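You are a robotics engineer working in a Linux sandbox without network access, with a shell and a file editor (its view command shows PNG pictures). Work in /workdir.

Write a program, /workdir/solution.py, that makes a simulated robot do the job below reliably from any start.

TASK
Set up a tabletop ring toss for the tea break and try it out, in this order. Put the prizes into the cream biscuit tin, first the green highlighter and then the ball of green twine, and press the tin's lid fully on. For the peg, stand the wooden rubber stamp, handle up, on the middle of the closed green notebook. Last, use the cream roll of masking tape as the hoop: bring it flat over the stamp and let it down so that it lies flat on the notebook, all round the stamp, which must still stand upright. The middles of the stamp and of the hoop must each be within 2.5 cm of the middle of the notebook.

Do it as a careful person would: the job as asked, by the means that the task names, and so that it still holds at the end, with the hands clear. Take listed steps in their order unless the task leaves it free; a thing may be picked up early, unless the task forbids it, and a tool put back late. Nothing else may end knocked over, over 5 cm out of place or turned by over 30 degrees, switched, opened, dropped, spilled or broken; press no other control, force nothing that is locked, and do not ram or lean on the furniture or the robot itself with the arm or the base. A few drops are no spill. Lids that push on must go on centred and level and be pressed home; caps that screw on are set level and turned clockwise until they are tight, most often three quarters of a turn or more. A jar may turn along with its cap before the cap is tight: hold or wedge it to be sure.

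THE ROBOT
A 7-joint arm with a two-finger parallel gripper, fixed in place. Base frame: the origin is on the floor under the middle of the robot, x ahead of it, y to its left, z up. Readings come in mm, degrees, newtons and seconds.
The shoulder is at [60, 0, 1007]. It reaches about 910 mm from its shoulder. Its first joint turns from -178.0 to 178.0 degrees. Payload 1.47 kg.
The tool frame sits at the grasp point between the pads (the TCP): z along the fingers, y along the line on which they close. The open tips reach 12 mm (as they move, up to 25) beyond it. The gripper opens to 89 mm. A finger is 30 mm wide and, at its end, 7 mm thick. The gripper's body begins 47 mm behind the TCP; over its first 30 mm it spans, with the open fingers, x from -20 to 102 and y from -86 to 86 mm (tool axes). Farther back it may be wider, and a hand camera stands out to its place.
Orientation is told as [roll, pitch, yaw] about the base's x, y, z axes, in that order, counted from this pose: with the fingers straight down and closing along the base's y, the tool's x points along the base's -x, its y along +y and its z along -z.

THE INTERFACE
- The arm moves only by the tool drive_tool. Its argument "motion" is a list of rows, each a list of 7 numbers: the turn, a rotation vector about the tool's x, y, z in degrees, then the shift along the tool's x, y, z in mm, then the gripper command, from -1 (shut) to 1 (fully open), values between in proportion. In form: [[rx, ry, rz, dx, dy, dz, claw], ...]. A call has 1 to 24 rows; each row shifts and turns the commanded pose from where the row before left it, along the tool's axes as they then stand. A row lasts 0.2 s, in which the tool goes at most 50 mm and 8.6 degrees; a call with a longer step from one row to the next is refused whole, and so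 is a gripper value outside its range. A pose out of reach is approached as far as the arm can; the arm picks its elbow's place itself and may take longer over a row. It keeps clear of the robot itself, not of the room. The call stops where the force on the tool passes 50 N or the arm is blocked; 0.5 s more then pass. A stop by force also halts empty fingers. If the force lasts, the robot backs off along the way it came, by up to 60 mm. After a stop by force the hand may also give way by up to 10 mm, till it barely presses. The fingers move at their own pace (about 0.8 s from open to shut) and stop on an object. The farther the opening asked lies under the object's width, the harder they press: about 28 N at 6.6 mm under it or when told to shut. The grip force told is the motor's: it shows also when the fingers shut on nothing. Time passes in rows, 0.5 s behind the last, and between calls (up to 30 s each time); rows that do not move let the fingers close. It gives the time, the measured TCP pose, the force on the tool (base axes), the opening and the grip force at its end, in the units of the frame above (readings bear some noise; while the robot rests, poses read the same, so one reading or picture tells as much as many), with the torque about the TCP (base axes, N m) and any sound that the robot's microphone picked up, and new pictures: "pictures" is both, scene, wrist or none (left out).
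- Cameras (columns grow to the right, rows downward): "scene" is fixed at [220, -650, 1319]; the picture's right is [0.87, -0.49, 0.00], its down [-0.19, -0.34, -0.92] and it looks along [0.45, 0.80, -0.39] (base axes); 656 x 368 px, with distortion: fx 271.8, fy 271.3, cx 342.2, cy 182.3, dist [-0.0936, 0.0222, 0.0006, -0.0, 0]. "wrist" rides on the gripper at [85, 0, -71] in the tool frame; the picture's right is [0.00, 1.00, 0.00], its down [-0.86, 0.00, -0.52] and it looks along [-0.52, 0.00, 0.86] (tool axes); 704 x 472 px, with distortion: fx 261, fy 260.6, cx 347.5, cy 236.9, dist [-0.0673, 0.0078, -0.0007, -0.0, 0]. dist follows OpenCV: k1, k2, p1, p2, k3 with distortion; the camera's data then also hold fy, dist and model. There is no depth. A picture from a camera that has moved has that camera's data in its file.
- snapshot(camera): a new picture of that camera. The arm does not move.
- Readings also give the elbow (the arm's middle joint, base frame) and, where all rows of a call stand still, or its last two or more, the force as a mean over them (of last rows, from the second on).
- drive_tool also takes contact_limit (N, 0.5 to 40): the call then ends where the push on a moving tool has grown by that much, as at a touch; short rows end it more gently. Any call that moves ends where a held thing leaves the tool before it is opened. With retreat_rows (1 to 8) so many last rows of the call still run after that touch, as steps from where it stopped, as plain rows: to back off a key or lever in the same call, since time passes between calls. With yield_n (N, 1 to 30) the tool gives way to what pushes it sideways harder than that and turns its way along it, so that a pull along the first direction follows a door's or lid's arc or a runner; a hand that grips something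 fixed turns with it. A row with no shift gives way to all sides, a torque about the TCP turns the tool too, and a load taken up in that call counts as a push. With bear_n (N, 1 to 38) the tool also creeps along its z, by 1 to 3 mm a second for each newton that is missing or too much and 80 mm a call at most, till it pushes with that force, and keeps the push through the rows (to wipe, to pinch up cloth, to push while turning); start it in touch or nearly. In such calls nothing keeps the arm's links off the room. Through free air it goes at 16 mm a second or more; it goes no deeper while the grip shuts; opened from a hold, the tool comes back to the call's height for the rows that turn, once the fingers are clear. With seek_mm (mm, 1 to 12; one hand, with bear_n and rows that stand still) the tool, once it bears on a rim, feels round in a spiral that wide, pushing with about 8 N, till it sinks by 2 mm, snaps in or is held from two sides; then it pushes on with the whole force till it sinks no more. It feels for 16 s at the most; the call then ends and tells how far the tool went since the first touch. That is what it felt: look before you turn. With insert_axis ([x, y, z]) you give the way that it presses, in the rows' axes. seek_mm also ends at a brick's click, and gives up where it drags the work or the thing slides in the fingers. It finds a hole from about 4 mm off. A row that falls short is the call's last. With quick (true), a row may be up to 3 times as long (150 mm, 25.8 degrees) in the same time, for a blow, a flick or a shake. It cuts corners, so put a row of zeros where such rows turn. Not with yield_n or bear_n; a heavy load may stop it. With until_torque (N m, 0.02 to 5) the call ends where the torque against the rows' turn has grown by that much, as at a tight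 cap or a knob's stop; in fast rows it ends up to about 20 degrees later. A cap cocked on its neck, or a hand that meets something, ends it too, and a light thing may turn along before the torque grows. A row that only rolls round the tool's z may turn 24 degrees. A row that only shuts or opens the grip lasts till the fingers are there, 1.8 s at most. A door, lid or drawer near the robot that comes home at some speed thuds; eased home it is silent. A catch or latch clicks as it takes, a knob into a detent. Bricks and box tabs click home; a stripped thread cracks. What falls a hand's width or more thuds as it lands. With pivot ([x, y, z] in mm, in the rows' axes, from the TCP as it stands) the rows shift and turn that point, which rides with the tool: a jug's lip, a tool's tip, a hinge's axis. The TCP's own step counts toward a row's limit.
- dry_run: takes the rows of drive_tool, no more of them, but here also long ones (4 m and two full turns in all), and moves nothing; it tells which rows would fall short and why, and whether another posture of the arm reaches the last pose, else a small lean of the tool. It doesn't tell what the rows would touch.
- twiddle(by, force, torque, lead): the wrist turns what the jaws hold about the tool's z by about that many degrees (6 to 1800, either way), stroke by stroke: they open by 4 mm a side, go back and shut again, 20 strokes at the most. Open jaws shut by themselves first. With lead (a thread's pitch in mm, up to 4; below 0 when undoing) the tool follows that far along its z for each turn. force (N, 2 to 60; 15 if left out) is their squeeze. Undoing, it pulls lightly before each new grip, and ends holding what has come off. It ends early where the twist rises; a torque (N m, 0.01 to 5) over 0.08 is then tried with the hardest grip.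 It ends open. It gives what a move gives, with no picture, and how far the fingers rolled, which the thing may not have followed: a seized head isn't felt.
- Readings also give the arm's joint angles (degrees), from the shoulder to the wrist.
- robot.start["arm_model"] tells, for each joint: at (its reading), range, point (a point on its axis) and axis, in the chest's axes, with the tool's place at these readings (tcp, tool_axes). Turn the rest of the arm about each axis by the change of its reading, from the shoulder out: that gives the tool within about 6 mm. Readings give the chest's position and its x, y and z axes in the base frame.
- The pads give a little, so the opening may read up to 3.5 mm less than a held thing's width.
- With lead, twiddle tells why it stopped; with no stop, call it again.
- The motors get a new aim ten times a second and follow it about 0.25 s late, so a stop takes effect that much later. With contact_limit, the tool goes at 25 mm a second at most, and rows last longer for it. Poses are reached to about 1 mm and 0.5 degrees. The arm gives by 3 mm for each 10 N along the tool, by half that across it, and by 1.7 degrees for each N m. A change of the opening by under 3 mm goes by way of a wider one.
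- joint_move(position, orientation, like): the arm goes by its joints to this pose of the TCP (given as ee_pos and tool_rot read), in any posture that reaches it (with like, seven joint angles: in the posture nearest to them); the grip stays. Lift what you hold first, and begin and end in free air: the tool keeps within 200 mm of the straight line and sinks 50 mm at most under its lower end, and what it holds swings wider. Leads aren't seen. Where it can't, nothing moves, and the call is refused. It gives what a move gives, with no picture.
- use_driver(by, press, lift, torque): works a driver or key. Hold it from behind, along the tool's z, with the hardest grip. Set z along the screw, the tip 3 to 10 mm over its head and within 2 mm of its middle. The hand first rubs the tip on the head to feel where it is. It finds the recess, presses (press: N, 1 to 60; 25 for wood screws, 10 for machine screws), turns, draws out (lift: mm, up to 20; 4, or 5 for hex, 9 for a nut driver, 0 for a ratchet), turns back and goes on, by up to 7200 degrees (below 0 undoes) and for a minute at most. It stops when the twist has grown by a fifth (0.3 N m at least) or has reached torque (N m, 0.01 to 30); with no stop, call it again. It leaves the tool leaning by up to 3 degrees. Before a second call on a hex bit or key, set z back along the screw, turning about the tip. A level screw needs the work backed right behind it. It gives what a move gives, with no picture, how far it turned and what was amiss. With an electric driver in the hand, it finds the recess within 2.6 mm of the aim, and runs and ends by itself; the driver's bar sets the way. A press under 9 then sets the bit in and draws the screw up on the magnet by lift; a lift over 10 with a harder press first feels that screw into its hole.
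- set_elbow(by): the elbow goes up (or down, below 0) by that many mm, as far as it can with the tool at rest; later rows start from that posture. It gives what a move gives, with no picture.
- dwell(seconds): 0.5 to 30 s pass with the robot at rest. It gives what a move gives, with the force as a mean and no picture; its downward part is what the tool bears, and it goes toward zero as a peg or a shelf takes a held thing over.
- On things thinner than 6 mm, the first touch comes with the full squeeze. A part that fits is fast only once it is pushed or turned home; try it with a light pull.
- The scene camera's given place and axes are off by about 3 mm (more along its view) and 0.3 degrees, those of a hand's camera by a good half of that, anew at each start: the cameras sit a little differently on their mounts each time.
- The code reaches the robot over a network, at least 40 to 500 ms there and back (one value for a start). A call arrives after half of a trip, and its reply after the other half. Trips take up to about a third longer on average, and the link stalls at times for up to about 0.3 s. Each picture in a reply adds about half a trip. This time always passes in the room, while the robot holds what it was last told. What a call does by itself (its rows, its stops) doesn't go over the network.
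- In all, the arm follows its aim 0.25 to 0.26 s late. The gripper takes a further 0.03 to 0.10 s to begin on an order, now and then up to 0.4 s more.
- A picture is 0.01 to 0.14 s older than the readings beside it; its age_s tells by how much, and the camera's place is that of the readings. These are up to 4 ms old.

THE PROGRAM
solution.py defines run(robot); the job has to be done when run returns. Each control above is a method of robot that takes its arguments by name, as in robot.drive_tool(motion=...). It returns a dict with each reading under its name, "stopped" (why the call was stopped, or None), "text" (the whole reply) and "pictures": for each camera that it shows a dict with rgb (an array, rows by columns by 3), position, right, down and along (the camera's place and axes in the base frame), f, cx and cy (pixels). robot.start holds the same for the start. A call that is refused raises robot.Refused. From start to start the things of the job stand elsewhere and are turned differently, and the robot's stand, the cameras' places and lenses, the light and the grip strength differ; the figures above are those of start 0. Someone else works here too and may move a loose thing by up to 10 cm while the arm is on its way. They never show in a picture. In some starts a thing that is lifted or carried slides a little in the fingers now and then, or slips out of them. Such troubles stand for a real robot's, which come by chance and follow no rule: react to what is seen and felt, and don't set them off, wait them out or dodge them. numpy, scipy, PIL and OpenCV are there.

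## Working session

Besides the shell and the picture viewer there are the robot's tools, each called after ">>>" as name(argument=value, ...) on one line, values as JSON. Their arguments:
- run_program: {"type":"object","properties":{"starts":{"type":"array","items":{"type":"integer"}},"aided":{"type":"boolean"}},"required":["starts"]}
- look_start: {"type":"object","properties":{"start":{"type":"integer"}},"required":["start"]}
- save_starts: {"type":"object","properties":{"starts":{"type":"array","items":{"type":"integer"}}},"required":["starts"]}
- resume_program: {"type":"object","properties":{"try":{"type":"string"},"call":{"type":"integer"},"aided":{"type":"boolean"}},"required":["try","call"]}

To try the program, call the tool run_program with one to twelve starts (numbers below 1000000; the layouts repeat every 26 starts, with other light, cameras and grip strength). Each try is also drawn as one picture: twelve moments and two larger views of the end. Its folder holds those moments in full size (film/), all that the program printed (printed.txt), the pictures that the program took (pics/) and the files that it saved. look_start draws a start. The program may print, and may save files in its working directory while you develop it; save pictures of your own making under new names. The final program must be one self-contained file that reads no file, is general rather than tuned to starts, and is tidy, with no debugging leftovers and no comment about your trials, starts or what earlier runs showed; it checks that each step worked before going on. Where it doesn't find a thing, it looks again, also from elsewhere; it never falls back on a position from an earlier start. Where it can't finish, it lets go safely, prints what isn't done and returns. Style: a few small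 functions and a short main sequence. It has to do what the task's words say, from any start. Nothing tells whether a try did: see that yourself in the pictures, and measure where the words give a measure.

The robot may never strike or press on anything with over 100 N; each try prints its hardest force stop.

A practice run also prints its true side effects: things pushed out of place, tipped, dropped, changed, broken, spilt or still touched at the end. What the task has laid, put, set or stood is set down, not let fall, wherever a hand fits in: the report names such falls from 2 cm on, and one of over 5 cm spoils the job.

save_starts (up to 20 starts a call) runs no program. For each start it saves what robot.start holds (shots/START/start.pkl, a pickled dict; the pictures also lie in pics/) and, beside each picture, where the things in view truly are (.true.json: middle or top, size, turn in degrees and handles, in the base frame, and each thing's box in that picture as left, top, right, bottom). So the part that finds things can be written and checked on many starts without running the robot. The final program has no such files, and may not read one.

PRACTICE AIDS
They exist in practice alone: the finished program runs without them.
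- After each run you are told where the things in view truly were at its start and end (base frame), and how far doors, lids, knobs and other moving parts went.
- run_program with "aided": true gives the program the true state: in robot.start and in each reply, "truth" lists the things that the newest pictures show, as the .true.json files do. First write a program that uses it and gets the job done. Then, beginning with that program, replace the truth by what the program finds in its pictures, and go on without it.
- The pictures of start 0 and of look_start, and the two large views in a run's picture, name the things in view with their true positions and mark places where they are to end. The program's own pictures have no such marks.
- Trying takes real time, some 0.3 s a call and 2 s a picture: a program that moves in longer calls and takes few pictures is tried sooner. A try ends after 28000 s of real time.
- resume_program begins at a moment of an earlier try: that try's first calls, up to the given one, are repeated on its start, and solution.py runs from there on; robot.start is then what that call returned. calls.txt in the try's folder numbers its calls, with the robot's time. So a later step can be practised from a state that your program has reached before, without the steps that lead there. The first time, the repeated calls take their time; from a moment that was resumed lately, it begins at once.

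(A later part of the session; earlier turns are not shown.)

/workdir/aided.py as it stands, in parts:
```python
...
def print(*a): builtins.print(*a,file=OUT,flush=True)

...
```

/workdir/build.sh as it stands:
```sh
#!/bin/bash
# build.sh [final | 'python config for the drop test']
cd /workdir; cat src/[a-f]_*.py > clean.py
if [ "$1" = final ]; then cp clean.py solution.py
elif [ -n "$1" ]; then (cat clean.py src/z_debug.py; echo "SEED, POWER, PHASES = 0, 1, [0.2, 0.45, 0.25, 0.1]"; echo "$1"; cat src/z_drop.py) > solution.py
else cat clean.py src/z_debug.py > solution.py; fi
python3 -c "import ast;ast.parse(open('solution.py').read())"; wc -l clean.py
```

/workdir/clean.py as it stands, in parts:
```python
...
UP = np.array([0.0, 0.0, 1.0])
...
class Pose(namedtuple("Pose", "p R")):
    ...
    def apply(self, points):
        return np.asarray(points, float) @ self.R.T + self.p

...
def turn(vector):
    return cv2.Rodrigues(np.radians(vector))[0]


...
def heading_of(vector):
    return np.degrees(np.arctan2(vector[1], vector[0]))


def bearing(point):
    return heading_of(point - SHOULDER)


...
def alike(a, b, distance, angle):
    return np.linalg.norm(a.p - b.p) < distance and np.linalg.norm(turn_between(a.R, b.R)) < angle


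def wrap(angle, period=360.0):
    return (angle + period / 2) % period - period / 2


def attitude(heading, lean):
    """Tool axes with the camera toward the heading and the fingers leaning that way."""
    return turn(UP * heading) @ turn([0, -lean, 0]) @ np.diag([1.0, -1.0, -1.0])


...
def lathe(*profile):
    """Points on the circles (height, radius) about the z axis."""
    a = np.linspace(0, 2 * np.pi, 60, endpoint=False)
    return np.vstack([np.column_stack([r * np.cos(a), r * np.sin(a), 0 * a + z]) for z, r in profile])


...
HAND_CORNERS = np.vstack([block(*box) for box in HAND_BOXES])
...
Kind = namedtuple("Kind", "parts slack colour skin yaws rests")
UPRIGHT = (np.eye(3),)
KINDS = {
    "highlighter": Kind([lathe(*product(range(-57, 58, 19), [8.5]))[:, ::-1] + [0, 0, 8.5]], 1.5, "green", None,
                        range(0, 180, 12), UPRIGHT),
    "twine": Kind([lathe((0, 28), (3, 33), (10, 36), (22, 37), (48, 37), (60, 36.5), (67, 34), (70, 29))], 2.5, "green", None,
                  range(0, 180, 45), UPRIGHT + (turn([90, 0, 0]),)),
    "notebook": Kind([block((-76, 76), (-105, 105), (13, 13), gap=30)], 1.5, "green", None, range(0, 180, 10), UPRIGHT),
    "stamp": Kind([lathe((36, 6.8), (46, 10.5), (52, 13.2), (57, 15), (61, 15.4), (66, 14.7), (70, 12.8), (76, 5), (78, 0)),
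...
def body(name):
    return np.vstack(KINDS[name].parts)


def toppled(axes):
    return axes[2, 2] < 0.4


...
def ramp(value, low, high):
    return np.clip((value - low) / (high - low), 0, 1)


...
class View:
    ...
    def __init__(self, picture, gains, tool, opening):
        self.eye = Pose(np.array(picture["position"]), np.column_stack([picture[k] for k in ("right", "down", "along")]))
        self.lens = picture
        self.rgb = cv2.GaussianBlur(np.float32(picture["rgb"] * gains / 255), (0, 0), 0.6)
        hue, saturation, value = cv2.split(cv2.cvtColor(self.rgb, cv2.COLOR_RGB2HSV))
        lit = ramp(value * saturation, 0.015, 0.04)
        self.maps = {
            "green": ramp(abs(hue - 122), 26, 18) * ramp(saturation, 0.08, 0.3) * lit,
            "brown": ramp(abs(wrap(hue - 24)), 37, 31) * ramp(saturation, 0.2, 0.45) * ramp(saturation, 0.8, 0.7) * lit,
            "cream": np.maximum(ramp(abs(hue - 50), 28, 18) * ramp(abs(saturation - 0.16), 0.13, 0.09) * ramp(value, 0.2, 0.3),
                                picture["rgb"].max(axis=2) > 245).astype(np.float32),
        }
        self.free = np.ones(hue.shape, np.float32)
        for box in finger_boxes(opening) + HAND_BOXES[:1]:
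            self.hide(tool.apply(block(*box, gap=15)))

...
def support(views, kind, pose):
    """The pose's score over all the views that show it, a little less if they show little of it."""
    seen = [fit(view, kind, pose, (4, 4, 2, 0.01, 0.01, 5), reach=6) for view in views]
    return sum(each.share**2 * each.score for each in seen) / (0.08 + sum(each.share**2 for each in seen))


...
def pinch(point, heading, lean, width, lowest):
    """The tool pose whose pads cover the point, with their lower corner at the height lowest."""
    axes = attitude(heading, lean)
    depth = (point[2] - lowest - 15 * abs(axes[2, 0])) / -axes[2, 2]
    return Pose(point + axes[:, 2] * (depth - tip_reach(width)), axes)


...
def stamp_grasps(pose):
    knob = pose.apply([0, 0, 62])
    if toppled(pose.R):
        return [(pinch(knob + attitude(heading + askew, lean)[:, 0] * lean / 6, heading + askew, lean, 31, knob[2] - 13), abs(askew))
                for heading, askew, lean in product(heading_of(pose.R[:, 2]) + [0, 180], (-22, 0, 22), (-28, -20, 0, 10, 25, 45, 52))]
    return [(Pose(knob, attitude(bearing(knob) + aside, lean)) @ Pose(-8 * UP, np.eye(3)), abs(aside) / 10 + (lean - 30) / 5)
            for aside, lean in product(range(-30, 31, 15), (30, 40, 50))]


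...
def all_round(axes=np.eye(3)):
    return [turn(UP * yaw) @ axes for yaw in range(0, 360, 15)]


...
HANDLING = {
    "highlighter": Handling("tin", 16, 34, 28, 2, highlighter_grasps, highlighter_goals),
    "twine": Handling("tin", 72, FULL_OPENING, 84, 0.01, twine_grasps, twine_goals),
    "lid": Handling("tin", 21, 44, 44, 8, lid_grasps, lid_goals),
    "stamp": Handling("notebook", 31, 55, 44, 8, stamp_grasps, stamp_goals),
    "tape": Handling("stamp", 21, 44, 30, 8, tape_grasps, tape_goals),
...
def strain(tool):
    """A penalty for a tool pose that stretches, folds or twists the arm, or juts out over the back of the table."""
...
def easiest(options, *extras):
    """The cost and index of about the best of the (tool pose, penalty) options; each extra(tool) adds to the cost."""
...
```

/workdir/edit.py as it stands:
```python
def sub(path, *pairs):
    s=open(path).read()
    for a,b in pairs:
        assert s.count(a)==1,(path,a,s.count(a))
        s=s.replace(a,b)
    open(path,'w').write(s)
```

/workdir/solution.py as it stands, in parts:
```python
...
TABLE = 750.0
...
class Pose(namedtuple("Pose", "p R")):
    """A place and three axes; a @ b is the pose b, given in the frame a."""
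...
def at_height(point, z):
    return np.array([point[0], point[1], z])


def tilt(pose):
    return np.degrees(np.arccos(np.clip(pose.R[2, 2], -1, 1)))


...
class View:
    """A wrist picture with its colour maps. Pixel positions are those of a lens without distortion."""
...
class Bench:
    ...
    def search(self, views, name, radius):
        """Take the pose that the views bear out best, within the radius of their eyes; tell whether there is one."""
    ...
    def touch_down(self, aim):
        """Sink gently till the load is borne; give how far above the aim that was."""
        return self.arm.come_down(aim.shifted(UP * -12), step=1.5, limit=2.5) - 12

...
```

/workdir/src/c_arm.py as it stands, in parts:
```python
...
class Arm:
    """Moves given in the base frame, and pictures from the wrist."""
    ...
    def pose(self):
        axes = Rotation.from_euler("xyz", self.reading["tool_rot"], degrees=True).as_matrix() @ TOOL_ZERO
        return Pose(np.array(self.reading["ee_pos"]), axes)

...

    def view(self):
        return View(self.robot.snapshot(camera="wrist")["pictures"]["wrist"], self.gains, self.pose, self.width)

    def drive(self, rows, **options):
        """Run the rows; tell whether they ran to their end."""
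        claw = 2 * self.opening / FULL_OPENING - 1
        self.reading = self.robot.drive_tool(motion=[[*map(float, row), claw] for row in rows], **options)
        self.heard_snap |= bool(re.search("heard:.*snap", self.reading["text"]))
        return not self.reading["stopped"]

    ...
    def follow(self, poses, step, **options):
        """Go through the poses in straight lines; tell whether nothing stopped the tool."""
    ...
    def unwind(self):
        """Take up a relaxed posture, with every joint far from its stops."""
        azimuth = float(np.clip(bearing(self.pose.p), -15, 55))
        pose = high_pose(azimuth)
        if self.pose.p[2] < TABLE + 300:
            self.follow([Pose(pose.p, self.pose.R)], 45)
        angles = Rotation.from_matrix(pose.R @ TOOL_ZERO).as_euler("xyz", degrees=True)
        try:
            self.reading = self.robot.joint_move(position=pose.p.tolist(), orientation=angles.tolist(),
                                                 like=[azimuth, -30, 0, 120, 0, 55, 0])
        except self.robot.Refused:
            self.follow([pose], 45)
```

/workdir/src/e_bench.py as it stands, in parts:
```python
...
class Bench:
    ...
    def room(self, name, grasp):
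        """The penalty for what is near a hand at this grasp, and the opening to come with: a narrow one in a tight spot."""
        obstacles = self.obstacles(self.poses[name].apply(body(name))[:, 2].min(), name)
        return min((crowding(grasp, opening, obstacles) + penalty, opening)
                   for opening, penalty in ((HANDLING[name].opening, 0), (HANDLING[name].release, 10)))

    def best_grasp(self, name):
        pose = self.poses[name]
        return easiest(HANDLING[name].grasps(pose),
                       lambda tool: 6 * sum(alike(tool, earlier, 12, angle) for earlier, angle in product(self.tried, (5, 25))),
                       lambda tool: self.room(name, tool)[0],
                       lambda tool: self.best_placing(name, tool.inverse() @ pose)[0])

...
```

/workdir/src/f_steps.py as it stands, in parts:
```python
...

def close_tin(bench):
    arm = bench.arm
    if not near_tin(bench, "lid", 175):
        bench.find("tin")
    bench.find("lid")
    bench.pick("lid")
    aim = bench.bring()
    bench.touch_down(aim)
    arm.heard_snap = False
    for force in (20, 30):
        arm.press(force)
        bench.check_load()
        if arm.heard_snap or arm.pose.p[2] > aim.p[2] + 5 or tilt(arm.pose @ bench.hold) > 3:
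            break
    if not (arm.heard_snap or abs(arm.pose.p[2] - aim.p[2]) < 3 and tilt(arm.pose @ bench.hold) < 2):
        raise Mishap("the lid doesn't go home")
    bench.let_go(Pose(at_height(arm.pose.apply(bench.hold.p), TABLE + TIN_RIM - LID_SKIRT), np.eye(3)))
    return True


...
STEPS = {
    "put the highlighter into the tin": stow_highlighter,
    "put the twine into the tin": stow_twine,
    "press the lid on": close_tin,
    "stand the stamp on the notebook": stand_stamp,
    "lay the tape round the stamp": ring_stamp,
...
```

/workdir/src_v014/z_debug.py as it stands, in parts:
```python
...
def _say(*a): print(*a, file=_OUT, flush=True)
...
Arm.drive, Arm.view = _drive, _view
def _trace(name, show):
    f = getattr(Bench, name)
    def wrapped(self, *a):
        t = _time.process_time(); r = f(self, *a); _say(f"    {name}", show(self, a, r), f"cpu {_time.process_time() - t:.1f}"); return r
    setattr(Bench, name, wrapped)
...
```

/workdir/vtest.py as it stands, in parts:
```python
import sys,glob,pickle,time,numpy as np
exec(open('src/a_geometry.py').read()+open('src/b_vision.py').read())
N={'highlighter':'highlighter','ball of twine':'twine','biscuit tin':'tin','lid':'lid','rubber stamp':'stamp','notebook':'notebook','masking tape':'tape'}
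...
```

>>> resume_program(try="027_start77", call=83, aided=true)

```text
start 77: the program ran to its end; ended at 155 s after 12 calls; force stops 0; side effects: tin/cap is still touched; picture: runs/034_start77/film.png
truly, at the start (base frame, mm): highlighter middle [251.0, 451.0, 758.0], turned -11.0 degrees; biscuit tin middle [396.0, 523.0, 792.0], turned -45.0 degrees; ball of twine middle [339.0, 350.0, 785.0], turned -2.0 degrees; rubber stamp middle [599.0, 497.0, 789.0], turned -45.0 degrees; notebook middle [456.0, 189.0, 756.0], turned -45.0 degrees; masking tape middle [676.0, 75.0, 762.0], turned 134.0 degrees; lid middle [134.0, 573.0, 767.0], turned -45.0 degrees
truly, at the end (base frame, mm): rubber stamp middle [599.0, 497.0, 789.0], turned -45.0 degrees; masking tape middle [676.0, 75.0, 762.0], turned 134.0 degrees; lid middle [447.0, 451.0, 848.0], turned -31.0 degrees; desk fan speed dial middle [675.0, 548.0, 797.0], turned to 0.0 degrees (shut 0.0, open 120.0); desk fan vanes middle [695.0, 568.0, 1015.0], turned to -0.0 degrees (shut 0.0, open 180.0); desk fan middle [724.0, 598.0, 949.0], turned -45.0 degrees; top green box blank left dust flap middle [350.0, 739.0, 758.0], turned to 0.0 degrees (shut 90.0, open 0.0); top green box blank left back hook flap middle [421.0, 792.0, 758.0], turned to -0.0 degrees (shut 90.0, open 0.0); order card middle [707.0, 212.0, 750.0], turned -43.0 degrees; green box blank left back hook flap middle [414.0, 795.0, 754.0], turned to -0.0 degrees (shut 90.0, open 0.0); top green box blank tuck flap middle [237.0, 750.0, 758.0], turned to -0.1 degrees (shut 90.0, open 0.0); green box blank tuck flap middle [230.0, 753.0, 754.0], turned to 0.0 degrees (shut 90.0, open 0.0); green box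 blank tuck flap middle [229.0, 761.0, 756.0], turned to -0.0 degrees (shut 90.0, open 0.0); top green box blank lid middle [285.0, 801.0, 758.0], turned to 0.0 degrees (shut 90.0, open 0.0); green box blank tuck flap middle [216.0, 776.0, 752.0], turned to 0.0 degrees (shut 90.0, open 0.0); round sticker middle [843.0, 282.0, 751.0], turned -45.0 degrees
truly, parts that move: desk fan speed dial turns from 0 (shut) to 120 (open) degrees: 0 at the start, 0 to 0 on the way, 0 at the end; desk fan vanes turns from 0 (shut) to 180 (open) degrees: -0 at the start, -0 to -0 on the way, -0 at the end; top green box blank left dust flap turns from 90 (shut) to 0 (open) degrees: 0 at the start, 0 to 0 on the way, 0 at the end; top green box blank left back hook flap turns from 90 (shut) to 0 (open) degrees: -0 at the start, -0 to -0 on the way, -0 at the end; green box blank left back hook flap turns from 90 (shut) to 0 (open) degrees: -0 at the start, -0 to -0 on the way, -0 at the end; top green box blank tuck flap turns from 90 (shut) to 0 (open) degrees: -0.1 at the start, -0.1 to -0.1 on the way, -0.1 at the end; green box blank tuck flap turns from 90 (shut) to 0 (open) degrees: 0 at the start, 0 to 0 on the way, 0 at the end; green box blank tuck flap turns from 90 (shut) to 0 (open) degrees: -0 at the start, -0 to -0 on the way, -0 at the end
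begin [447.8, 445.9, 869.4] [0.6, -0.1, -0.7] 21.2 [] {'lid': [447.0, 452.0, 839.0, 822.0, 856.0]}
start text: []
opened without a press [447.8, 445.9, 869.4] [0.0, 0.0, -0.3] 44.0 ['heard: snap'] {'lid': [447.0, 452.0, 839.0, 822.0, 856.0]}
waited [447.8, 445.9, 869.4] [0.0, -0.3, -0.9] 44.0 [] {'lid': [447.0, 452.0, 839.0, 822.0, 856.0]}
gripped [447.9, 445.9, 869.4] [0.6, 0.1, -0.5] 21.4 [] {'lid': [447.0, 452.0, 839.0, 822.0, 856.0]}
up [447.9, 445.3, 873.3] [-0.4, 1.0, -1.6] 21.4 ['heard: pop'] {'lid': [447.0, 451.0, 843.0, 826.0, 860.0]}
    None
up [448.1, 445.1, 878.2] [-0.1, 0.2, -2.0] 21.4 [] {'lid': [447.0, 451.0, 848.0, 831.0, 865.0]}
    None
```

```bash
cd /workdir && python3 - <<'EOF'
from edit import sub
sub('src/c_arm.py',
("""    def view(self):
        return View(self.robot.snapshot(camera="wrist")["pictures"]["wrist"], self.gains, self.pose, self.width)
""",
"""    def listen(self, reply):
        self.heard_snap |= bool(re.search("heard:.*snap", reply["text"]))
        return reply

    def view(self):
        picture = self.listen(self.robot.snapshot(camera="wrist"))["pictures"]["wrist"]
        return View(picture, self.gains, self.pose, self.width)
"""),
("""        self.reading = self.robot.drive_tool(motion=[[*map(float, row), claw] for row in rows], **options)
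        self.heard_snap |= bool(re.search("heard:.*snap", self.reading["text"]))
""",
"""        self.reading = self.listen(self.robot.drive_tool(motion=[[*map(float, row), claw] for row in rows], **options))
"""),
("""        if self.pose.p[2] < TABLE + 300:
            self.follow([Pose(pose.p, self.pose.R)], 45)
""",
"""        for point in (pose.p, at_height(self.pose.p, pose.p[2])):
            if self.pose.p[2] < TABLE + 300:
                self.follow([Pose(point, self.pose.R)], 45)
"""))
sub('src/f_steps.py',
("""def close_tin(bench):
    arm = bench.arm
""",
"""def close_tin(bench):
    \"\"\"Press the lid on. It is fast once it is heard to snap, which may be only as the fingers open.\"\"\"
    arm = bench.arm
"""),
("""    bench.touch_down(aim)
    arm.heard_snap = False
""",
"""    arm.heard_snap = False
    bench.touch_down(aim)
"""),
("""        if arm.heard_snap or arm.pose.p[2] > aim.p[2] + 5 or tilt(arm.pose @ bench.hold) > 3:
            break
    if not (arm.heard_snap or abs(arm.pose.p[2] - aim.p[2]) < 3 and tilt(arm.pose @ bench.hold) < 2):
""",
"""        above, slant = arm.pose.p[2] - aim.p[2], tilt(arm.pose @ bench.hold)
        if arm.heard_snap or above > 5 or slant > 3:
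            break
    if not arm.heard_snap and (above > 3 or above < -6 or slant > 2):
"""),
("""np.eye(3)))
    return True
""",
"""np.eye(3)))
    return arm.heard_snap
"""))
sub('src/z_debug.py',
("""def _trace(name, show):""",
"""_listen0 = Arm.listen
def _listen(self, reply):
    if _inspect.currentframe().f_back.f_code.co_name == "view" and "heard" in reply["text"]: _say("  IN SNAPSHOT", re.findall("heard:.*", reply["text"]))
    return _listen0(self, reply)
Arm.listen = _listen
def _trace(name, show):"""))
EOF
./build.sh; cat >> solution.py <<'EOF'
_close0, _n = close_tin, []
def _close(bench):
    ok = _close0(bench); _n.append(ok); _say("MISHAP (test) close_tin gave", ok)
    return ok and len(_n) > 2
STEPS["press the lid on"] = _close
EOF
```

```text
1032 clean.py
```

>>> run_program(starts=[77,75,72], aided=true)

```text
start 77: the program ran to its end; ended at 298 s after 183 calls; force stops 0; side effects: none; picture: runs/035_start77/film.png
truly, at the start (base frame, mm): highlighter middle [251.0, 451.0, 758.0], turned -11.0 degrees; biscuit tin middle [396.0, 523.0, 792.0], turned -45.0 degrees; ball of twine middle [339.0, 350.0, 785.0], turned -2.0 degrees; rubber stamp middle [599.0, 497.0, 789.0], turned -45.0 degrees; notebook middle [456.0, 189.0, 756.0], turned -45.0 degrees; masking tape middle [676.0, 75.0, 762.0], turned 134.0 degrees; lid middle [134.0, 573.0, 767.0], turned -45.0 degrees
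truly, at the end (base frame, mm): biscuit tin middle [394.0, 527.0, 792.0], turned -45.0 degrees; rubber stamp middle [460.0, 188.0, 802.0], turned -15.0 degrees; notebook middle [456.0, 189.0, 756.0], turned -45.0 degrees; masking tape middle [459.0, 189.0, 775.0], turned 112.0 degrees; order card middle [707.0, 212.0, 750.0], turned -43.0 degrees; lid middle [394.0, 527.0, 838.0], turned -140.0 degrees; ink pad middle [816.0, 102.0, 757.0], turned -45.0 degrees
truly, parts that move: top green box blank left dust flap turns from 90 (shut) to 0 (open) degrees: 0 at the start, 0 to 0 on the way, 0 at the end; top green box blank tuck flap turns from 90 (shut) to 0 (open) degrees: -0.1 at the start, -0.1 to -0.1 on the way, -0.1 at the end; green box blank tuck flap turns from 90 (shut) to 0 (open) degrees: -0.1 at the start, -0.1 to -0.1 on the way, -0.1 at the end; desk fan speed dial turns from 0 (shut) to 120 (open) degrees: 0 at the start, 0 to 0 on the way, 0 at the end; green box blank tuck flap turns from 90 (shut) to 0 (open) degrees: 0 at the start, 0 to 0 on the way, 0 at the end; green box blank tuck flap turns from 90 (shut) to 0 (open) degrees: 0 at the start, 0 to 0 on the way, 0 at the end; green box blank tuck flap turns from 90 (shut) to 0 (open) degrees: -0 at the start, -0 to -0 on the way, -0 at the end; top green box blank left back hook flap turns from 90 (shut) to 0 (open) degrees: -0 at the start, -0 to -0 on the way, -0 at the end
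The ring toss is set up and tried out.

start 75: the program ran to its end; ended at 266 s after 174 calls; force stops 0; side effects: none; picture: runs/035_start75/film.png
truly, at the start (base frame, mm): highlighter middle [170.0, 366.0, 758.0], turned -126.0 degrees; biscuit tin middle [419.0, 489.0, 792.0], turned -150.0 degrees; ball of twine middle [262.0, 338.0, 785.0], turned -41.0 degrees; rubber stamp middle [762.0, 274.0, 789.0], turned -45.0 degrees; notebook middle [503.0, 250.0, 756.0], turned 140.0 degrees; masking tape middle [661.0, -81.0, 762.0], turned -165.0 degrees
truly, at the end (base frame, mm): biscuit tin middle [419.0, 491.0, 792.0], turned -150.0 degrees; rubber stamp middle [500.0, 252.0, 802.0], turned 0.0 degrees; notebook middle [503.0, 250.0, 756.0], turned 140.0 degrees; masking tape middle [500.0, 253.0, 775.0], turned -159.0 degrees; lid middle [419.0, 491.0, 838.0], turned -14.0 degrees; order card middle [707.0, 212.0, 750.0], turned -43.0 degrees; desk fan speed dial middle [675.0, 548.0, 797.0], turned to 0.0 degrees (shut 0.0, open 120.0); ink pad middle [816.0, 102.0, 757.0], turned -45.0 degrees; round sticker middle [844.0, 282.0, 751.0], turned -45.0 degrees; desk fan vanes middle [695.0, 568.0, 1015.0], turned to -0.0 degrees (shut 0.0, open 180.0)
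truly, parts that move: desk fan speed dial turns from 0 (shut) to 120 (open) degrees: 0 at the start, 0 to 0 on the way, 0 at the end; top green box blank left dust flap turns from 90 (shut) to 0 (open) degrees: 0 at the start, 0 to 0 on the way, 0 at the end; desk fan vanes turns from 0 (shut) to 180 (open) degrees: -0 at the start, -0 to -0 on the way, -0 at the end; top green box blank tuck flap turns from 90 (shut) to 0 (open) degrees: -0.1 at the start, -0.1 to -0.1 on the way, -0.1 at the end; green box blank tuck flap turns from 90 (shut) to 0 (open) degrees: 0 at the start, 0 to 0 on the way, 0 at the end; green box blank tuck flap turns from 90 (shut) to 0 (open) degrees: -0 at the start, -0 to -0 on the way, -0 at the end; top green box blank left back hook flap turns from 90 (shut) to 0 (open) degrees: -0 at the start, -0 to -0 on the way, -0 at the end; green box blank left back hook flap turns from 90 (shut) to 0 (open) degrees: -0 at the start, -0 to -0 on the way, -0 at the end
The ring toss is set up and tried out.

start 72: the program ran to its end; ended at 245 s after 164 calls; force stops 0; side effects: none; picture: runs/035_start72/film.png
truly, at the start (base frame, mm): highlighter middle [339.0, 374.0, 758.0], turned 177.0 degrees; biscuit tin middle [580.0, 246.0, 792.0], turned -4.0 degrees; ball of twine middle [383.0, 270.0, 785.0], turned 109.0 degrees; rubber stamp middle [751.0, -85.0, 789.0], turned -90.0 degrees; notebook middle [420.0, 30.0, 756.0], turned -90.0 degrees; masking tape middle [402.0, -143.0, 762.0], turned -132.0 degrees
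truly, at the end (base frame, mm): biscuit tin middle [581.0, 247.0, 792.0], turned -4.0 degrees; rubber stamp middle [422.0, 27.0, 802.0], turned -119.0 degrees; notebook middle [420.0, 30.0, 756.0], turned -90.0 degrees; masking tape middle [422.0, 27.0, 775.0], turned -91.0 degrees; lid middle [581.0, 247.0, 838.0], turned 157.0 degrees; order card middle [600.0, -150.0, 750.0], turned -88.0 degrees; ink pad middle [599.0, -305.0, 757.0], turned -90.0 degrees
truly, parts that move: desk fan vanes turns from 0 (shut) to 180 (open) degrees: -0 at the start, -0 to -0 on the way, -0 at the end; desk fan speed dial turns from 0 (shut) to 120 (open) degrees: 0 at the start, 0 to 0 on the way, 0 at the end; top green box blank left dust flap turns from 90 (shut) to 0 (open) degrees: 0 at the start, 0 to 0 on the way, 0 at the end; top green box blank tuck flap turns from 90 (shut) to 0 (open) degrees: -0.1 at the start, -0.1 to -0.1 on the way, -0.1 at the end; green box blank tuck flap turns from 90 (shut) to 0 (open) degrees: 0 at the start, 0 to 0 on the way, 0 at the end; green box blank tuck flap turns from 90 (shut) to 0 (open) degrees: -0 at the start, -0 to -0 on the way, -0 at the end; top green box blank left back hook flap turns from 90 (shut) to 0 (open) degrees: -0 at the start, -0 to -0 on the way, -0 at the end; green box blank tuck flap turns from 90 (shut) to 0 (open) degrees: 0 at the start, -0.1 to 0 on the way, 0 at the end
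The ring toss is set up and tried out.
```

```bash
cd /workdir && for s in 77 75 72; do echo == $s; grep -E "close_tin|SNAPSHOT|heard|touch_down lid|search (lid|tin)" runs/035_start$s/out.txt | grep -E "heard|MISHAP|SNAPSHOT|touch_down lid|search|press" | sed -E 's/ F\[.*e[0-9]+//; s/, .stopped in row.*//; s/the tool went since the first touch://' | cut -c1-150; done
```

```text
== 77
    search tin True [395.  523.4 750. ] tilt 0 cpu 1.0
    search lid True [132.9 573.8 750. ] tilt 0 cpu 1.4
    touch_down lid 1.3 cpu 0.0
  t152.3 _close>close_tin>press n2 p[389.5, 525.6, 868.8] STOP [' [-0.5, 0.0, -1.1]', 'heard: snap'
MISHAP (test) close_tin gave True
  t170.1 pick>rise>go n2 p[402.1, 516.7, 911.4]  ['heard: pop']
    touch_down lid 1.0 cpu 0.0
  t182.0 _close>close_tin>press n2 p[402.0, 518.1, 869.1] STOP [' [-0.3, -0.1, -1.3]', 'heard: snap'
MISHAP (test) close_tin gave True
  t198.8 pick>rise>go n2 p[388.0, 525.0, 909.0]  ['heard: pop']
    touch_down lid 1.3 cpu 0.0
  t210.8 _close>close_tin>press n2 p[386.2, 527.7, 868.3] STOP [' [-0.2, 0.2, -1.1]', 'heard: snap'
MISHAP (test) close_tin gave True
== 75
    search tin True [420.4 490.6 750. ] tilt 0 cpu 0.9
    search lid True [133.5 576.7 750. ] tilt 0 cpu 1.7
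    touch_down lid 1.2 cpu 0.0
  t128.4 _close>close_tin>press n2 p[413.6, 490.0, 868.2] STOP [' [0.0, 0.9, -1.1]', 'heard: snap'
MISHAP (test) close_tin gave True
  t143.5 pick>rise>go n2 p[411.6, 491.0, 910.1]  ['heard: pop']
    touch_down lid 4.4 cpu 0.0
  t157.8 _close>close_tin>press n2 p[421.1, 488.2, 871.7] STOP [' [0.4, 0.3, -1.1]', 'heard: snap'
MISHAP (test) close_tin gave True
  t173.2 pick>rise>go n2 p[421.2, 485.3, 909.1]  ['heard: pop']
    touch_down lid 1.9 cpu 0.0
  t184.4 _close>close_tin>press n2 p[421.7, 485.1, 868.8] STOP [' [0.5, 0.5, -1.0]', 'heard: snap'
MISHAP (test) close_tin gave True
== 72
    search tin True [578.3 248.6 750. ] tilt 0 cpu 1.0
    search lid True [448.3 511.4 750. ] tilt 0 cpu 1.6
    touch_down lid 13.3 cpu 0.0
  t120.8 _close>close_tin>press n2 p[575.0, 242.9, 869.4] STOP [' [0.3, -0.1, -1.3]', 'heard: snap'
MISHAP (test) close_tin gave True
  t132.8 pick>rise>go n2 p[573.2, 244.8, 910.9]  ['heard: pop']
    touch_down lid 1.1 cpu 0.0
  t142.9 _close>close_tin>press n2 p[573.4, 243.9, 868.3] STOP [' [0.3, 0.4, -1.9]'
  t145.0 _close>close_tin>press n2 p[575.6, 244.9, 867.6] STOP [' [1.8, 0.7, -0.7]'
  t146.3 _close>close_tin>let_go>grip n1 p[575.8, 245.0, 867.6]  ['heard: snap']
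MISHAP (test) close_tin gave True
  t158.1 pick>rise>go n2 p[578.5, 244.3, 911.0]  ['heard: pop']
    touch_down lid 8.4 cpu 0.0
  t168.6 _close>close_tin>press n2 p[578.2, 246.2, 871.7] STOP [' [0.4, -0.2, -0.9]', 'heard: snap'
MISHAP (test) close_tin gave True
```

```bash
cd /workdir && ./build.sh final && awk 'length > 120 {print FILENAME":"FNR": ("length") "$0}' src/[a-f]_*.py | sed 's/src\///' ; python3 - <<'EOF'
import ast,re,collections
src=open('/workdir/clean.py').read(); t=ast.parse(src)
words=collections.Counter(re.findall(r'[A-Za-z_]\w*',src))
names=set()
for n in ast.walk(t):
    if isinstance(n,(ast.FunctionDef,ast.ClassDef)): names.add(n.name)
    elif isinstance(n,ast.Name) and isinstance(n.ctx,ast.Store): names.add(n.id)
    elif isinstance(n,ast.Attribute) and isinstance(n.ctx,ast.Store): names.add(n.attr)
    elif isinstance(n,ast.alias): names.add(n.asname or n.name)
print('used once:',[n for n in names if words[n]<2])
print('longest functions:',sorted([(n.end_lineno-n.lineno+1,n.name) for n in ast.walk(t) if isinstance(n,ast.FunctionDef)])[-8:])
print([l for l in src.split('\n') if re.search(r'open\(|truth|pickle|print\(|sleep',l)])
EOF
```

```text
1032 clean.py
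a_geometry.py:136: (126)     "twine": Kind([lathe((0, 28), (3, 33), (10, 36), (22, 37), (48, 37), (60, 36.5), (67, 34), (70, 29))], 2.5, "green", None,
a_geometry.py:139: (124)     "stamp": Kind([lathe((36, 6.8), (46, 10.5), (52, 13.2), (57, 15), (61, 15.4), (66, 14.7), (70, 12.8), (76, 5), (78, 0)),
b_vision.py:20: (121)         self.eye = Pose(np.array(picture["position"]), np.column_stack([picture[k] for k in ("right", "down", "along")]))
b_vision.py:28: (127)             "cream": np.maximum(ramp(abs(hue - 50), 28, 18) * ramp(abs(saturation - 0.16), 0.13, 0.09) * ramp(value, 0.2, 0.3),
b_vision.py:89: (121)     """For each outline point: the offset of the likeliest edge along its normal, its strength, and if it is in sight."""
b_vision.py:156: (130)         slopes = [np.sum((view.project(varied(x + d).apply(points)) - uv) * normals, axis=1) / 1e-3 for d in np.eye(7)[:6] * 1e-3]
d_plans.py:20: (126)     return [(pinch(pose.apply([shift, 0, 8.5]), heading + flip, lean, 17, pose.p[2] + 2), abs(shift) / 3 + abs(lean - 12) / 3)
d_plans.py:26: (130)     headings = heading_of(pose.R[:, 2]) + np.arange(0, 360, 90) if toppled(pose.R) else bearing(middle) + np.arange(-120, 121, 15)
d_plans.py:39: (133)         return [(pinch(knob + attitude(heading + askew, lean)[:, 0] * lean / 6, heading + askew, lean, 31, knob[2] - 13), abs(askew))
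d_plans.py:40: (134)                 for heading, askew, lean in product(heading_of(pose.R[:, 2]) + [0, 180], (-22, 0, 22), (-28, -20, 0, 10, 25, 45, 52))]
d_plans.py:41: (125)     return [(Pose(knob, attitude(bearing(knob) + aside, lean)) @ Pose(-8 * UP, np.eye(3)), abs(aside) / 10 + (lean - 30) / 5)
d_plans.py:79: (126)     goals = [(Pose(middle, axes), min(strain(Pose(middle, attitude(heading_of(axes[:, 0]) + flip, 40))) for flip in (0, 180)))
d_plans.py:91: (124)     return [(Pose(stamp.p, turn(UP * (yaw + flip + askew))), abs(askew)) for flip, askew in product((0, 180), (-12, 0, 12))]
e_bench.py:5: (132) SURVEYS = ([(-15,), (20,), (55,)], [(-15, -45, 50), (5, 0, 50), (35, 0, 50), (55, 45, 50)], [(-5, 0, 10), (20, 0, 10), (45, 0, 10)])
e_bench.py:24: (125)         points = tool.apply(np.vstack([HAND_CORNERS, [25 * UP]] + ([self.hold.apply(body(self.held))] if self.held else [])))
e_bench.py:75: (131)         score, pose = max(((support(views, kind, each.pose), each.pose) for each in seen if each.score > 0.6 and each.share > 0.4),
e_bench.py:130: (124)         """The penalty for what is near a hand at this grasp, and the opening to come with: a narrow one in a tight spot."""
e_bench.py:138: (128)                        lambda tool: 6 * sum(alike(tool, earlier, 12, angle) for earlier, angle in product(self.tried, (5, 25))),
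e_bench.py:230: (126)         options = [(Pose(point, axes) @ self.hold.inverse(), 10 * abs(axes[:, 0] @ home.R[:, 1])) for axes in all_round(rest)]
used once: ['__matmul__']
longest functions: [(17, 'judge'), (19, 'find'), (20, 'close_tin'), (21, 'edges'), (23, 'guesses'), (23, 'outline'), (24, 'pick'), (25, 'fit')]
['            print("Mishap:", mishap)', '    print("Not done: " + "; ".join(to_do) if to_do else "The ring toss is set up and tried out.")']
```

```bash
cd /workdir && cp clean.py /tmp/before.py && python3 - <<'EOF'
from edit import sub
sub('src/a_geometry.py',
("""    "highlighter": Kind([lathe(*product(range(-57, 58, 19), [8.5]))[:, ::-1] + [0, 0, 8.5]], 1.5, "green", None,
                        range(0, 180, 12), UPRIGHT),
    "twine": Kind([lathe((0, 28), (3, 33), (10, 36), (22, 37), (48, 37), (60, 36.5), (67, 34), (70, 29))], 2.5, "green", None,
                  range(0, 180, 45), UPRIGHT + (turn([90, 0, 0]),)),
""",
"""    "highlighter": Kind([lathe(*product(range(-57, 58, 19), [8.5]))[:, ::-1] + [0, 0, 8.5]],
                        1.5, "green", None, range(0, 180, 12), UPRIGHT),
    "twine": Kind([lathe((0, 28), (3, 33), (10, 36), (22, 37), (48, 37), (60, 36.5), (67, 34), (70, 29))],
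                  2.5, "green", None, range(0, 180, 45), UPRIGHT + (turn([90, 0, 0]),)),
"""),
("""(66, 14.7), (70, 12.8), (76, 5), (78, 0)),
""", """(66, 14.7), (70, 12.8),
                         (76, 5), (78, 0)),
"""))
sub('src/b_vision.py',
("""        self.eye = Pose(np.array(picture["position"]), np.column_stack([picture[k] for k in ("right", "down", "along")]))
""",
"""        self.eye = Pose(np.array(picture["position"]),
                        np.column_stack([picture[k] for k in ("right", "down", "along")]))
"""),
("""        self.maps = {
            "green": ramp(abs(hue - 122), 26, 18) * ramp(saturation, 0.08, 0.3) * lit,
            "brown": ramp(abs(wrap(hue - 24)), 37, 31) * ramp(saturation, 0.2, 0.45) * ramp(saturation, 0.8, 0.7) * lit,
            "cream": np.maximum(ramp(abs(hue - 50), 28, 18) * ramp(abs(saturation - 0.16), 0.13, 0.09) * ramp(value, 0.2, 0.3),
                                picture["rgb"].max(axis=2) > 245).astype(np.float32),
        }
""",
"""        cream = ramp(abs(hue - 50), 28, 18) * ramp(abs(saturation - 0.16), 0.13, 0.09) * ramp(value, 0.2, 0.3)
        glare = picture["rgb"].max(axis=2) > 245
        self.maps = {
            "green": ramp(abs(hue - 122), 26, 18) * ramp(saturation, 0.08, 0.3) * lit,
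            "brown": ramp(abs(wrap(hue - 24)), 37, 31) * ramp(saturation, 0.2, 0.45) * ramp(saturation, 0.8, 0.7) * lit,
            "cream": np.maximum(cream, glare).astype(np.float32),
        }
"""),
('''"""For each outline point: the offset of the likeliest edge along its normal, its strength, and if it is in sight."""''',
 '''"""For each outline point: the likeliest edge's offset along the normal, its strength, and if it is in sight."""'''),
("""axis=1) / 1e-3 for d in np.eye(7)[:6] * 1e-3]
""", """axis=1) / 1e-3
                  for d in np.eye(7)[:6] * 1e-3]
"""))
sub('src/d_plans.py',
("""17, pose.p[2] + 2), abs(shift) / 3 + abs(lean - 12) / 3)
""", """17, pose.p[2] + 2),
             abs(shift) / 3 + abs(lean - 12) / 3)
"""),
("""    headings = heading_of(pose.R[:, 2]) + np.arange(0, 360, 90) if toppled(pose.R) else bearing(middle) + np.arange(-120, 121, 15)
""",
"""    if toppled(pose.R):
        headings = heading_of(pose.R[:, 2]) + np.arange(0, 360, 90)
    else:
        headings = bearing(middle) + np.arange(-120, 121, 15)
"""),
("""        return [(pinch(knob + attitude(heading + askew, lean)[:, 0] * lean / 6, heading + askew, lean, 31, knob[2] - 13), abs(askew))
                for heading, askew, lean in product(heading_of(pose.R[:, 2]) + [0, 180], (-22, 0, 22), (-28, -20, 0, 10, 25, 45, 52))]
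    return [(Pose(knob, attitude(bearing(knob) + aside, lean)) @ Pose(-8 * UP, np.eye(3)), abs(aside) / 10 + (lean - 30) / 5)
""",
"""        ways = product(heading_of(pose.R[:, 2]) + [0, 180], (-22, 0, 22), (-28, -20, 0, 10, 25, 45, 52))
        return [(pinch(knob + attitude(way + askew, lean)[:, 0] * lean / 6, way + askew, lean, 31, knob[2] - 13),
                 abs(askew)) for way, askew, lean in ways]
    return [(Pose(knob, attitude(bearing(knob) + aside, lean)) @ Pose(-8 * UP, np.eye(3)),
             abs(aside) / 10 + (lean - 30) / 5)
"""),
("""    goals = [(Pose(middle, axes), min(strain(Pose(middle, attitude(heading_of(axes[:, 0]) + flip, 40))) for flip in (0, 180)))
""",
"""    goals = [(Pose(middle, axes),
              min(strain(Pose(middle, attitude(heading_of(axes[:, 0]) + flip, 40))) for flip in (0, 180)))
"""),
("""abs(askew)) for flip, askew in product((0, 180), (-12, 0, 12))]
""", """abs(askew))
            for flip, askew in product((0, 180), (-12, 0, 12))]
"""))
sub('src/e_bench.py',
("""SURVEYS = ([(-15,), (20,), (55,)], [(-15, -45, 50), (5, 0, 50), (35, 0, 50), (55, 45, 50)], [(-5, 0, 10), (20, 0, 10), (45, 0, 10)])
""",
"""# Rounds of high poses to look from: over the middle of the table, over its back and ends, and over its near edge.
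SURVEYS = ([(-15,), (20,), (55,)],
           [(-15, -45, 50), (5, 0, 50), (35, 0, 50), (55, 45, 50)],
           [(-5, 0, 10), (20, 0, 10), (45, 0, 10)])
"""),
("""        points = tool.apply(np.vstack([HAND_CORNERS, [25 * UP]] + ([self.hold.apply(body(self.held))] if self.held else [])))
""",
"""        load = [self.hold.apply(body(self.held))] if self.held else []
        points = tool.apply(np.vstack([HAND_CORNERS, [25 * UP]] + load))
"""),
("""        score, pose = max(((support(views, kind, each.pose), each.pose) for each in seen if each.score > 0.6 and each.share > 0.4),
                          key=lambda item: item[0], default=(0, None))
""",
"""        likely = [each.pose for each in seen if each.score > 0.6 and each.share > 0.4]
        score, pose = max(((support(views, kind, pose), pose) for pose in likely),
                          key=lambda item: item[0], default=(0, None))
"""),
('''"""The penalty for what is near a hand at this grasp, and the opening to come with: a narrow one in a tight spot."""''',
 '''"""The penalty for what is near a hand at this grasp, and the opening to come with: narrow in a tight spot."""'''),
("""    def best_grasp(self, name):
        pose = self.poses[name]
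        return easiest(HANDLING[name].grasps(pose),
                       lambda tool: 6 * sum(alike(tool, earlier, 12, angle) for earlier, angle in product(self.tried, (5, 25))),
                       lambda tool: self.room(name, tool)[0],
""",
"""    def repetition(self, grasp):
        \"\"\"The penalty for a grasp that is like those already begun.\"\"\"
        return 6 * sum(alike(grasp, earlier, 12, angle) for earlier, angle in product(self.tried, (5, 25)))

    def best_grasp(self, name):
        pose = self.poses[name]
        return easiest(HANDLING[name].grasps(pose), self.repetition,
                       lambda tool: self.room(name, tool)[0],
"""),
("""10 * abs(axes[:, 0] @ home.R[:, 1])) for axes in all_round(rest)]
""", """10 * abs(axes[:, 0] @ home.R[:, 1]))
                   for axes in all_round(rest)]
"""))
EOF
./build.sh final; awk 'length > 120' solution.py | wc -l; python3 - <<'EOF'
import importlib.util, numpy as np, pickle, glob
def load(p):
    s=importlib.util.spec_from_file_location('m',p); m=importlib.util.module_from_spec(s); s.loader.exec_module(m); return m
a,b=load('/tmp/before.py'),load('/workdir/solution.py')
for n in a.KINDS:
    assert all(np.array_equal(x,y) for x,y in zip(a.KINDS[n].parts,b.KINDS[n].parts))
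for n in a.HANDLING:
    for rest in a.KINDS[n].rests:
        P=(np.array([500.,200,750]), a.turn(a.UP*33)@rest)
        ga,gb=a.HANDLING[n].grasps(a.Pose(*P)),b.HANDLING[n].grasps(b.Pose(*P))
        assert len(ga)==len(gb) and all(np.allclose(x[0].p,y[0].p) and np.allclose(x[0].R,y[0].R) and x[1]==y[1] for x,y in zip(ga,gb))
print('same shapes and grasps')
EOF
sed -n '/^# -* the job/,$p' solution.py; md5sum solution.py
```

```text
1053 clean.py
0
same shapes and grasps
# ---------------------------------------------------------------- the job

def move(bench, name, in_place):
    """Set the thing down on its base unless that has been done; tell whether it is seen there afterwards."""
    def seen_in_place():
        bench.find(HANDLING[name].base)
        bench.find(name)
        return in_place(bench.poses[name], bench.poses)

    # What has fallen into its place is taken up and set down properly, if the hand fits in.
    if seen_in_place() and (name not in bench.fallen or bench.best_grasp(name)[0] > 90):
        return True
    bench.pick(name)
    bench.place()
    return seen_in_place()


def in_tin(pose, poses):
    return apart(pose.p, poses["tin"].p) < 80 and pose.p[2] < TABLE + 45


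def near_tin(bench, name, distance):
    return apart(bench.poses[name].p, bench.poses["tin"].p) < distance


def on_middle(pose, poses, tolerance=12):
    return apart(pose.p, poses["notebook"].p) < tolerance and tilt(pose) < 4


def round_stamp(pose, poses):
    return apart(pose.p, poses["stamp"].p) < 20 and on_middle(pose, poses, 20) and on_middle(poses["stamp"], poses, 20)


def stow_highlighter(bench):
    return move(bench, "highlighter", in_tin)


def stow_twine(bench):
    return (near_tin(bench, "twine", 80) or stow_highlighter(bench)) and move(bench, "twine", in_tin)


def close_tin(bench):
    """Press the lid on. It is fast once it is heard to snap, which may be only as the fingers open."""
    arm = bench.arm
    if not near_tin(bench, "lid", 175):
        bench.find("tin")
    bench.find("lid")
    bench.pick("lid")
    aim = bench.bring()
    arm.heard_snap = False
    bench.touch_down(aim)
    for force in (20, 30):
        arm.press(force)
        bench.check_load()
        above, slant = arm.pose.p[2] - aim.p[2], tilt(arm.pose @ bench.hold)
        if arm.heard_snap or above > 5 or slant > 3:
            break
    if not arm.heard_snap and (above > 3 or above < -6 or slant > 2):
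        raise Mishap("the lid doesn't go home")
    bench.let_go(Pose(at_height(arm.pose.apply(bench.hold.p), TABLE + TIN_RIM - LID_SKIRT), np.eye(3)))
    return arm.heard_snap


def stand_stamp(bench):
    return move(bench, "stamp", on_middle)


def ring_stamp(bench):
    """Lay the tape round the stamp; if that has been upset, take the tape away and stand it up again."""
    bench.find("notebook")
    if "stamp" in bench.fresh and on_middle(bench.poses["stamp"], bench.poses, 16):
        return move(bench, "tape", round_stamp)
    bench.find("tape")
    if "tape" in bench.homes and apart(bench.poses["tape"].p, bench.homes["tape"].p) > 30:
        bench.pick("tape")
        bench.put_back()
    return stand_stamp(bench) and move(bench, "tape", round_stamp)


STEPS = {
    "put the highlighter into the tin": stow_highlighter,
    "put the twine into the tin": stow_twine,
    "press the lid on": close_tin,
    "stand the stamp on the notebook": stand_stamp,
    "lay the tape round the stamp": ring_stamp,
}


def persist(bench, step, attempts=20, searches=3):
    """Try the step till it is seen to have worked; tell whether it did."""
    while attempts and searches:
        attempts -= 1
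        try:
            if step(bench):
                return True
        except (Mishap, bench.arm.robot.Refused) as mishap:
            print("Mishap:", mishap)
            searches -= isinstance(mishap, Missing)
            bench.recover()
    return False


def run(robot):
    bench = Bench(robot)
    bench.arm.unwind()
    to_do = list(STEPS)
    while to_do and persist(bench, STEPS[to_do[0]]):
        to_do.pop(0)
    print("Not done: " + "; ".join(to_do) if to_do else "The ring toss is set up and tried out.")
d3685bfd0ce9213734313ff682f54e65  solution.py
```

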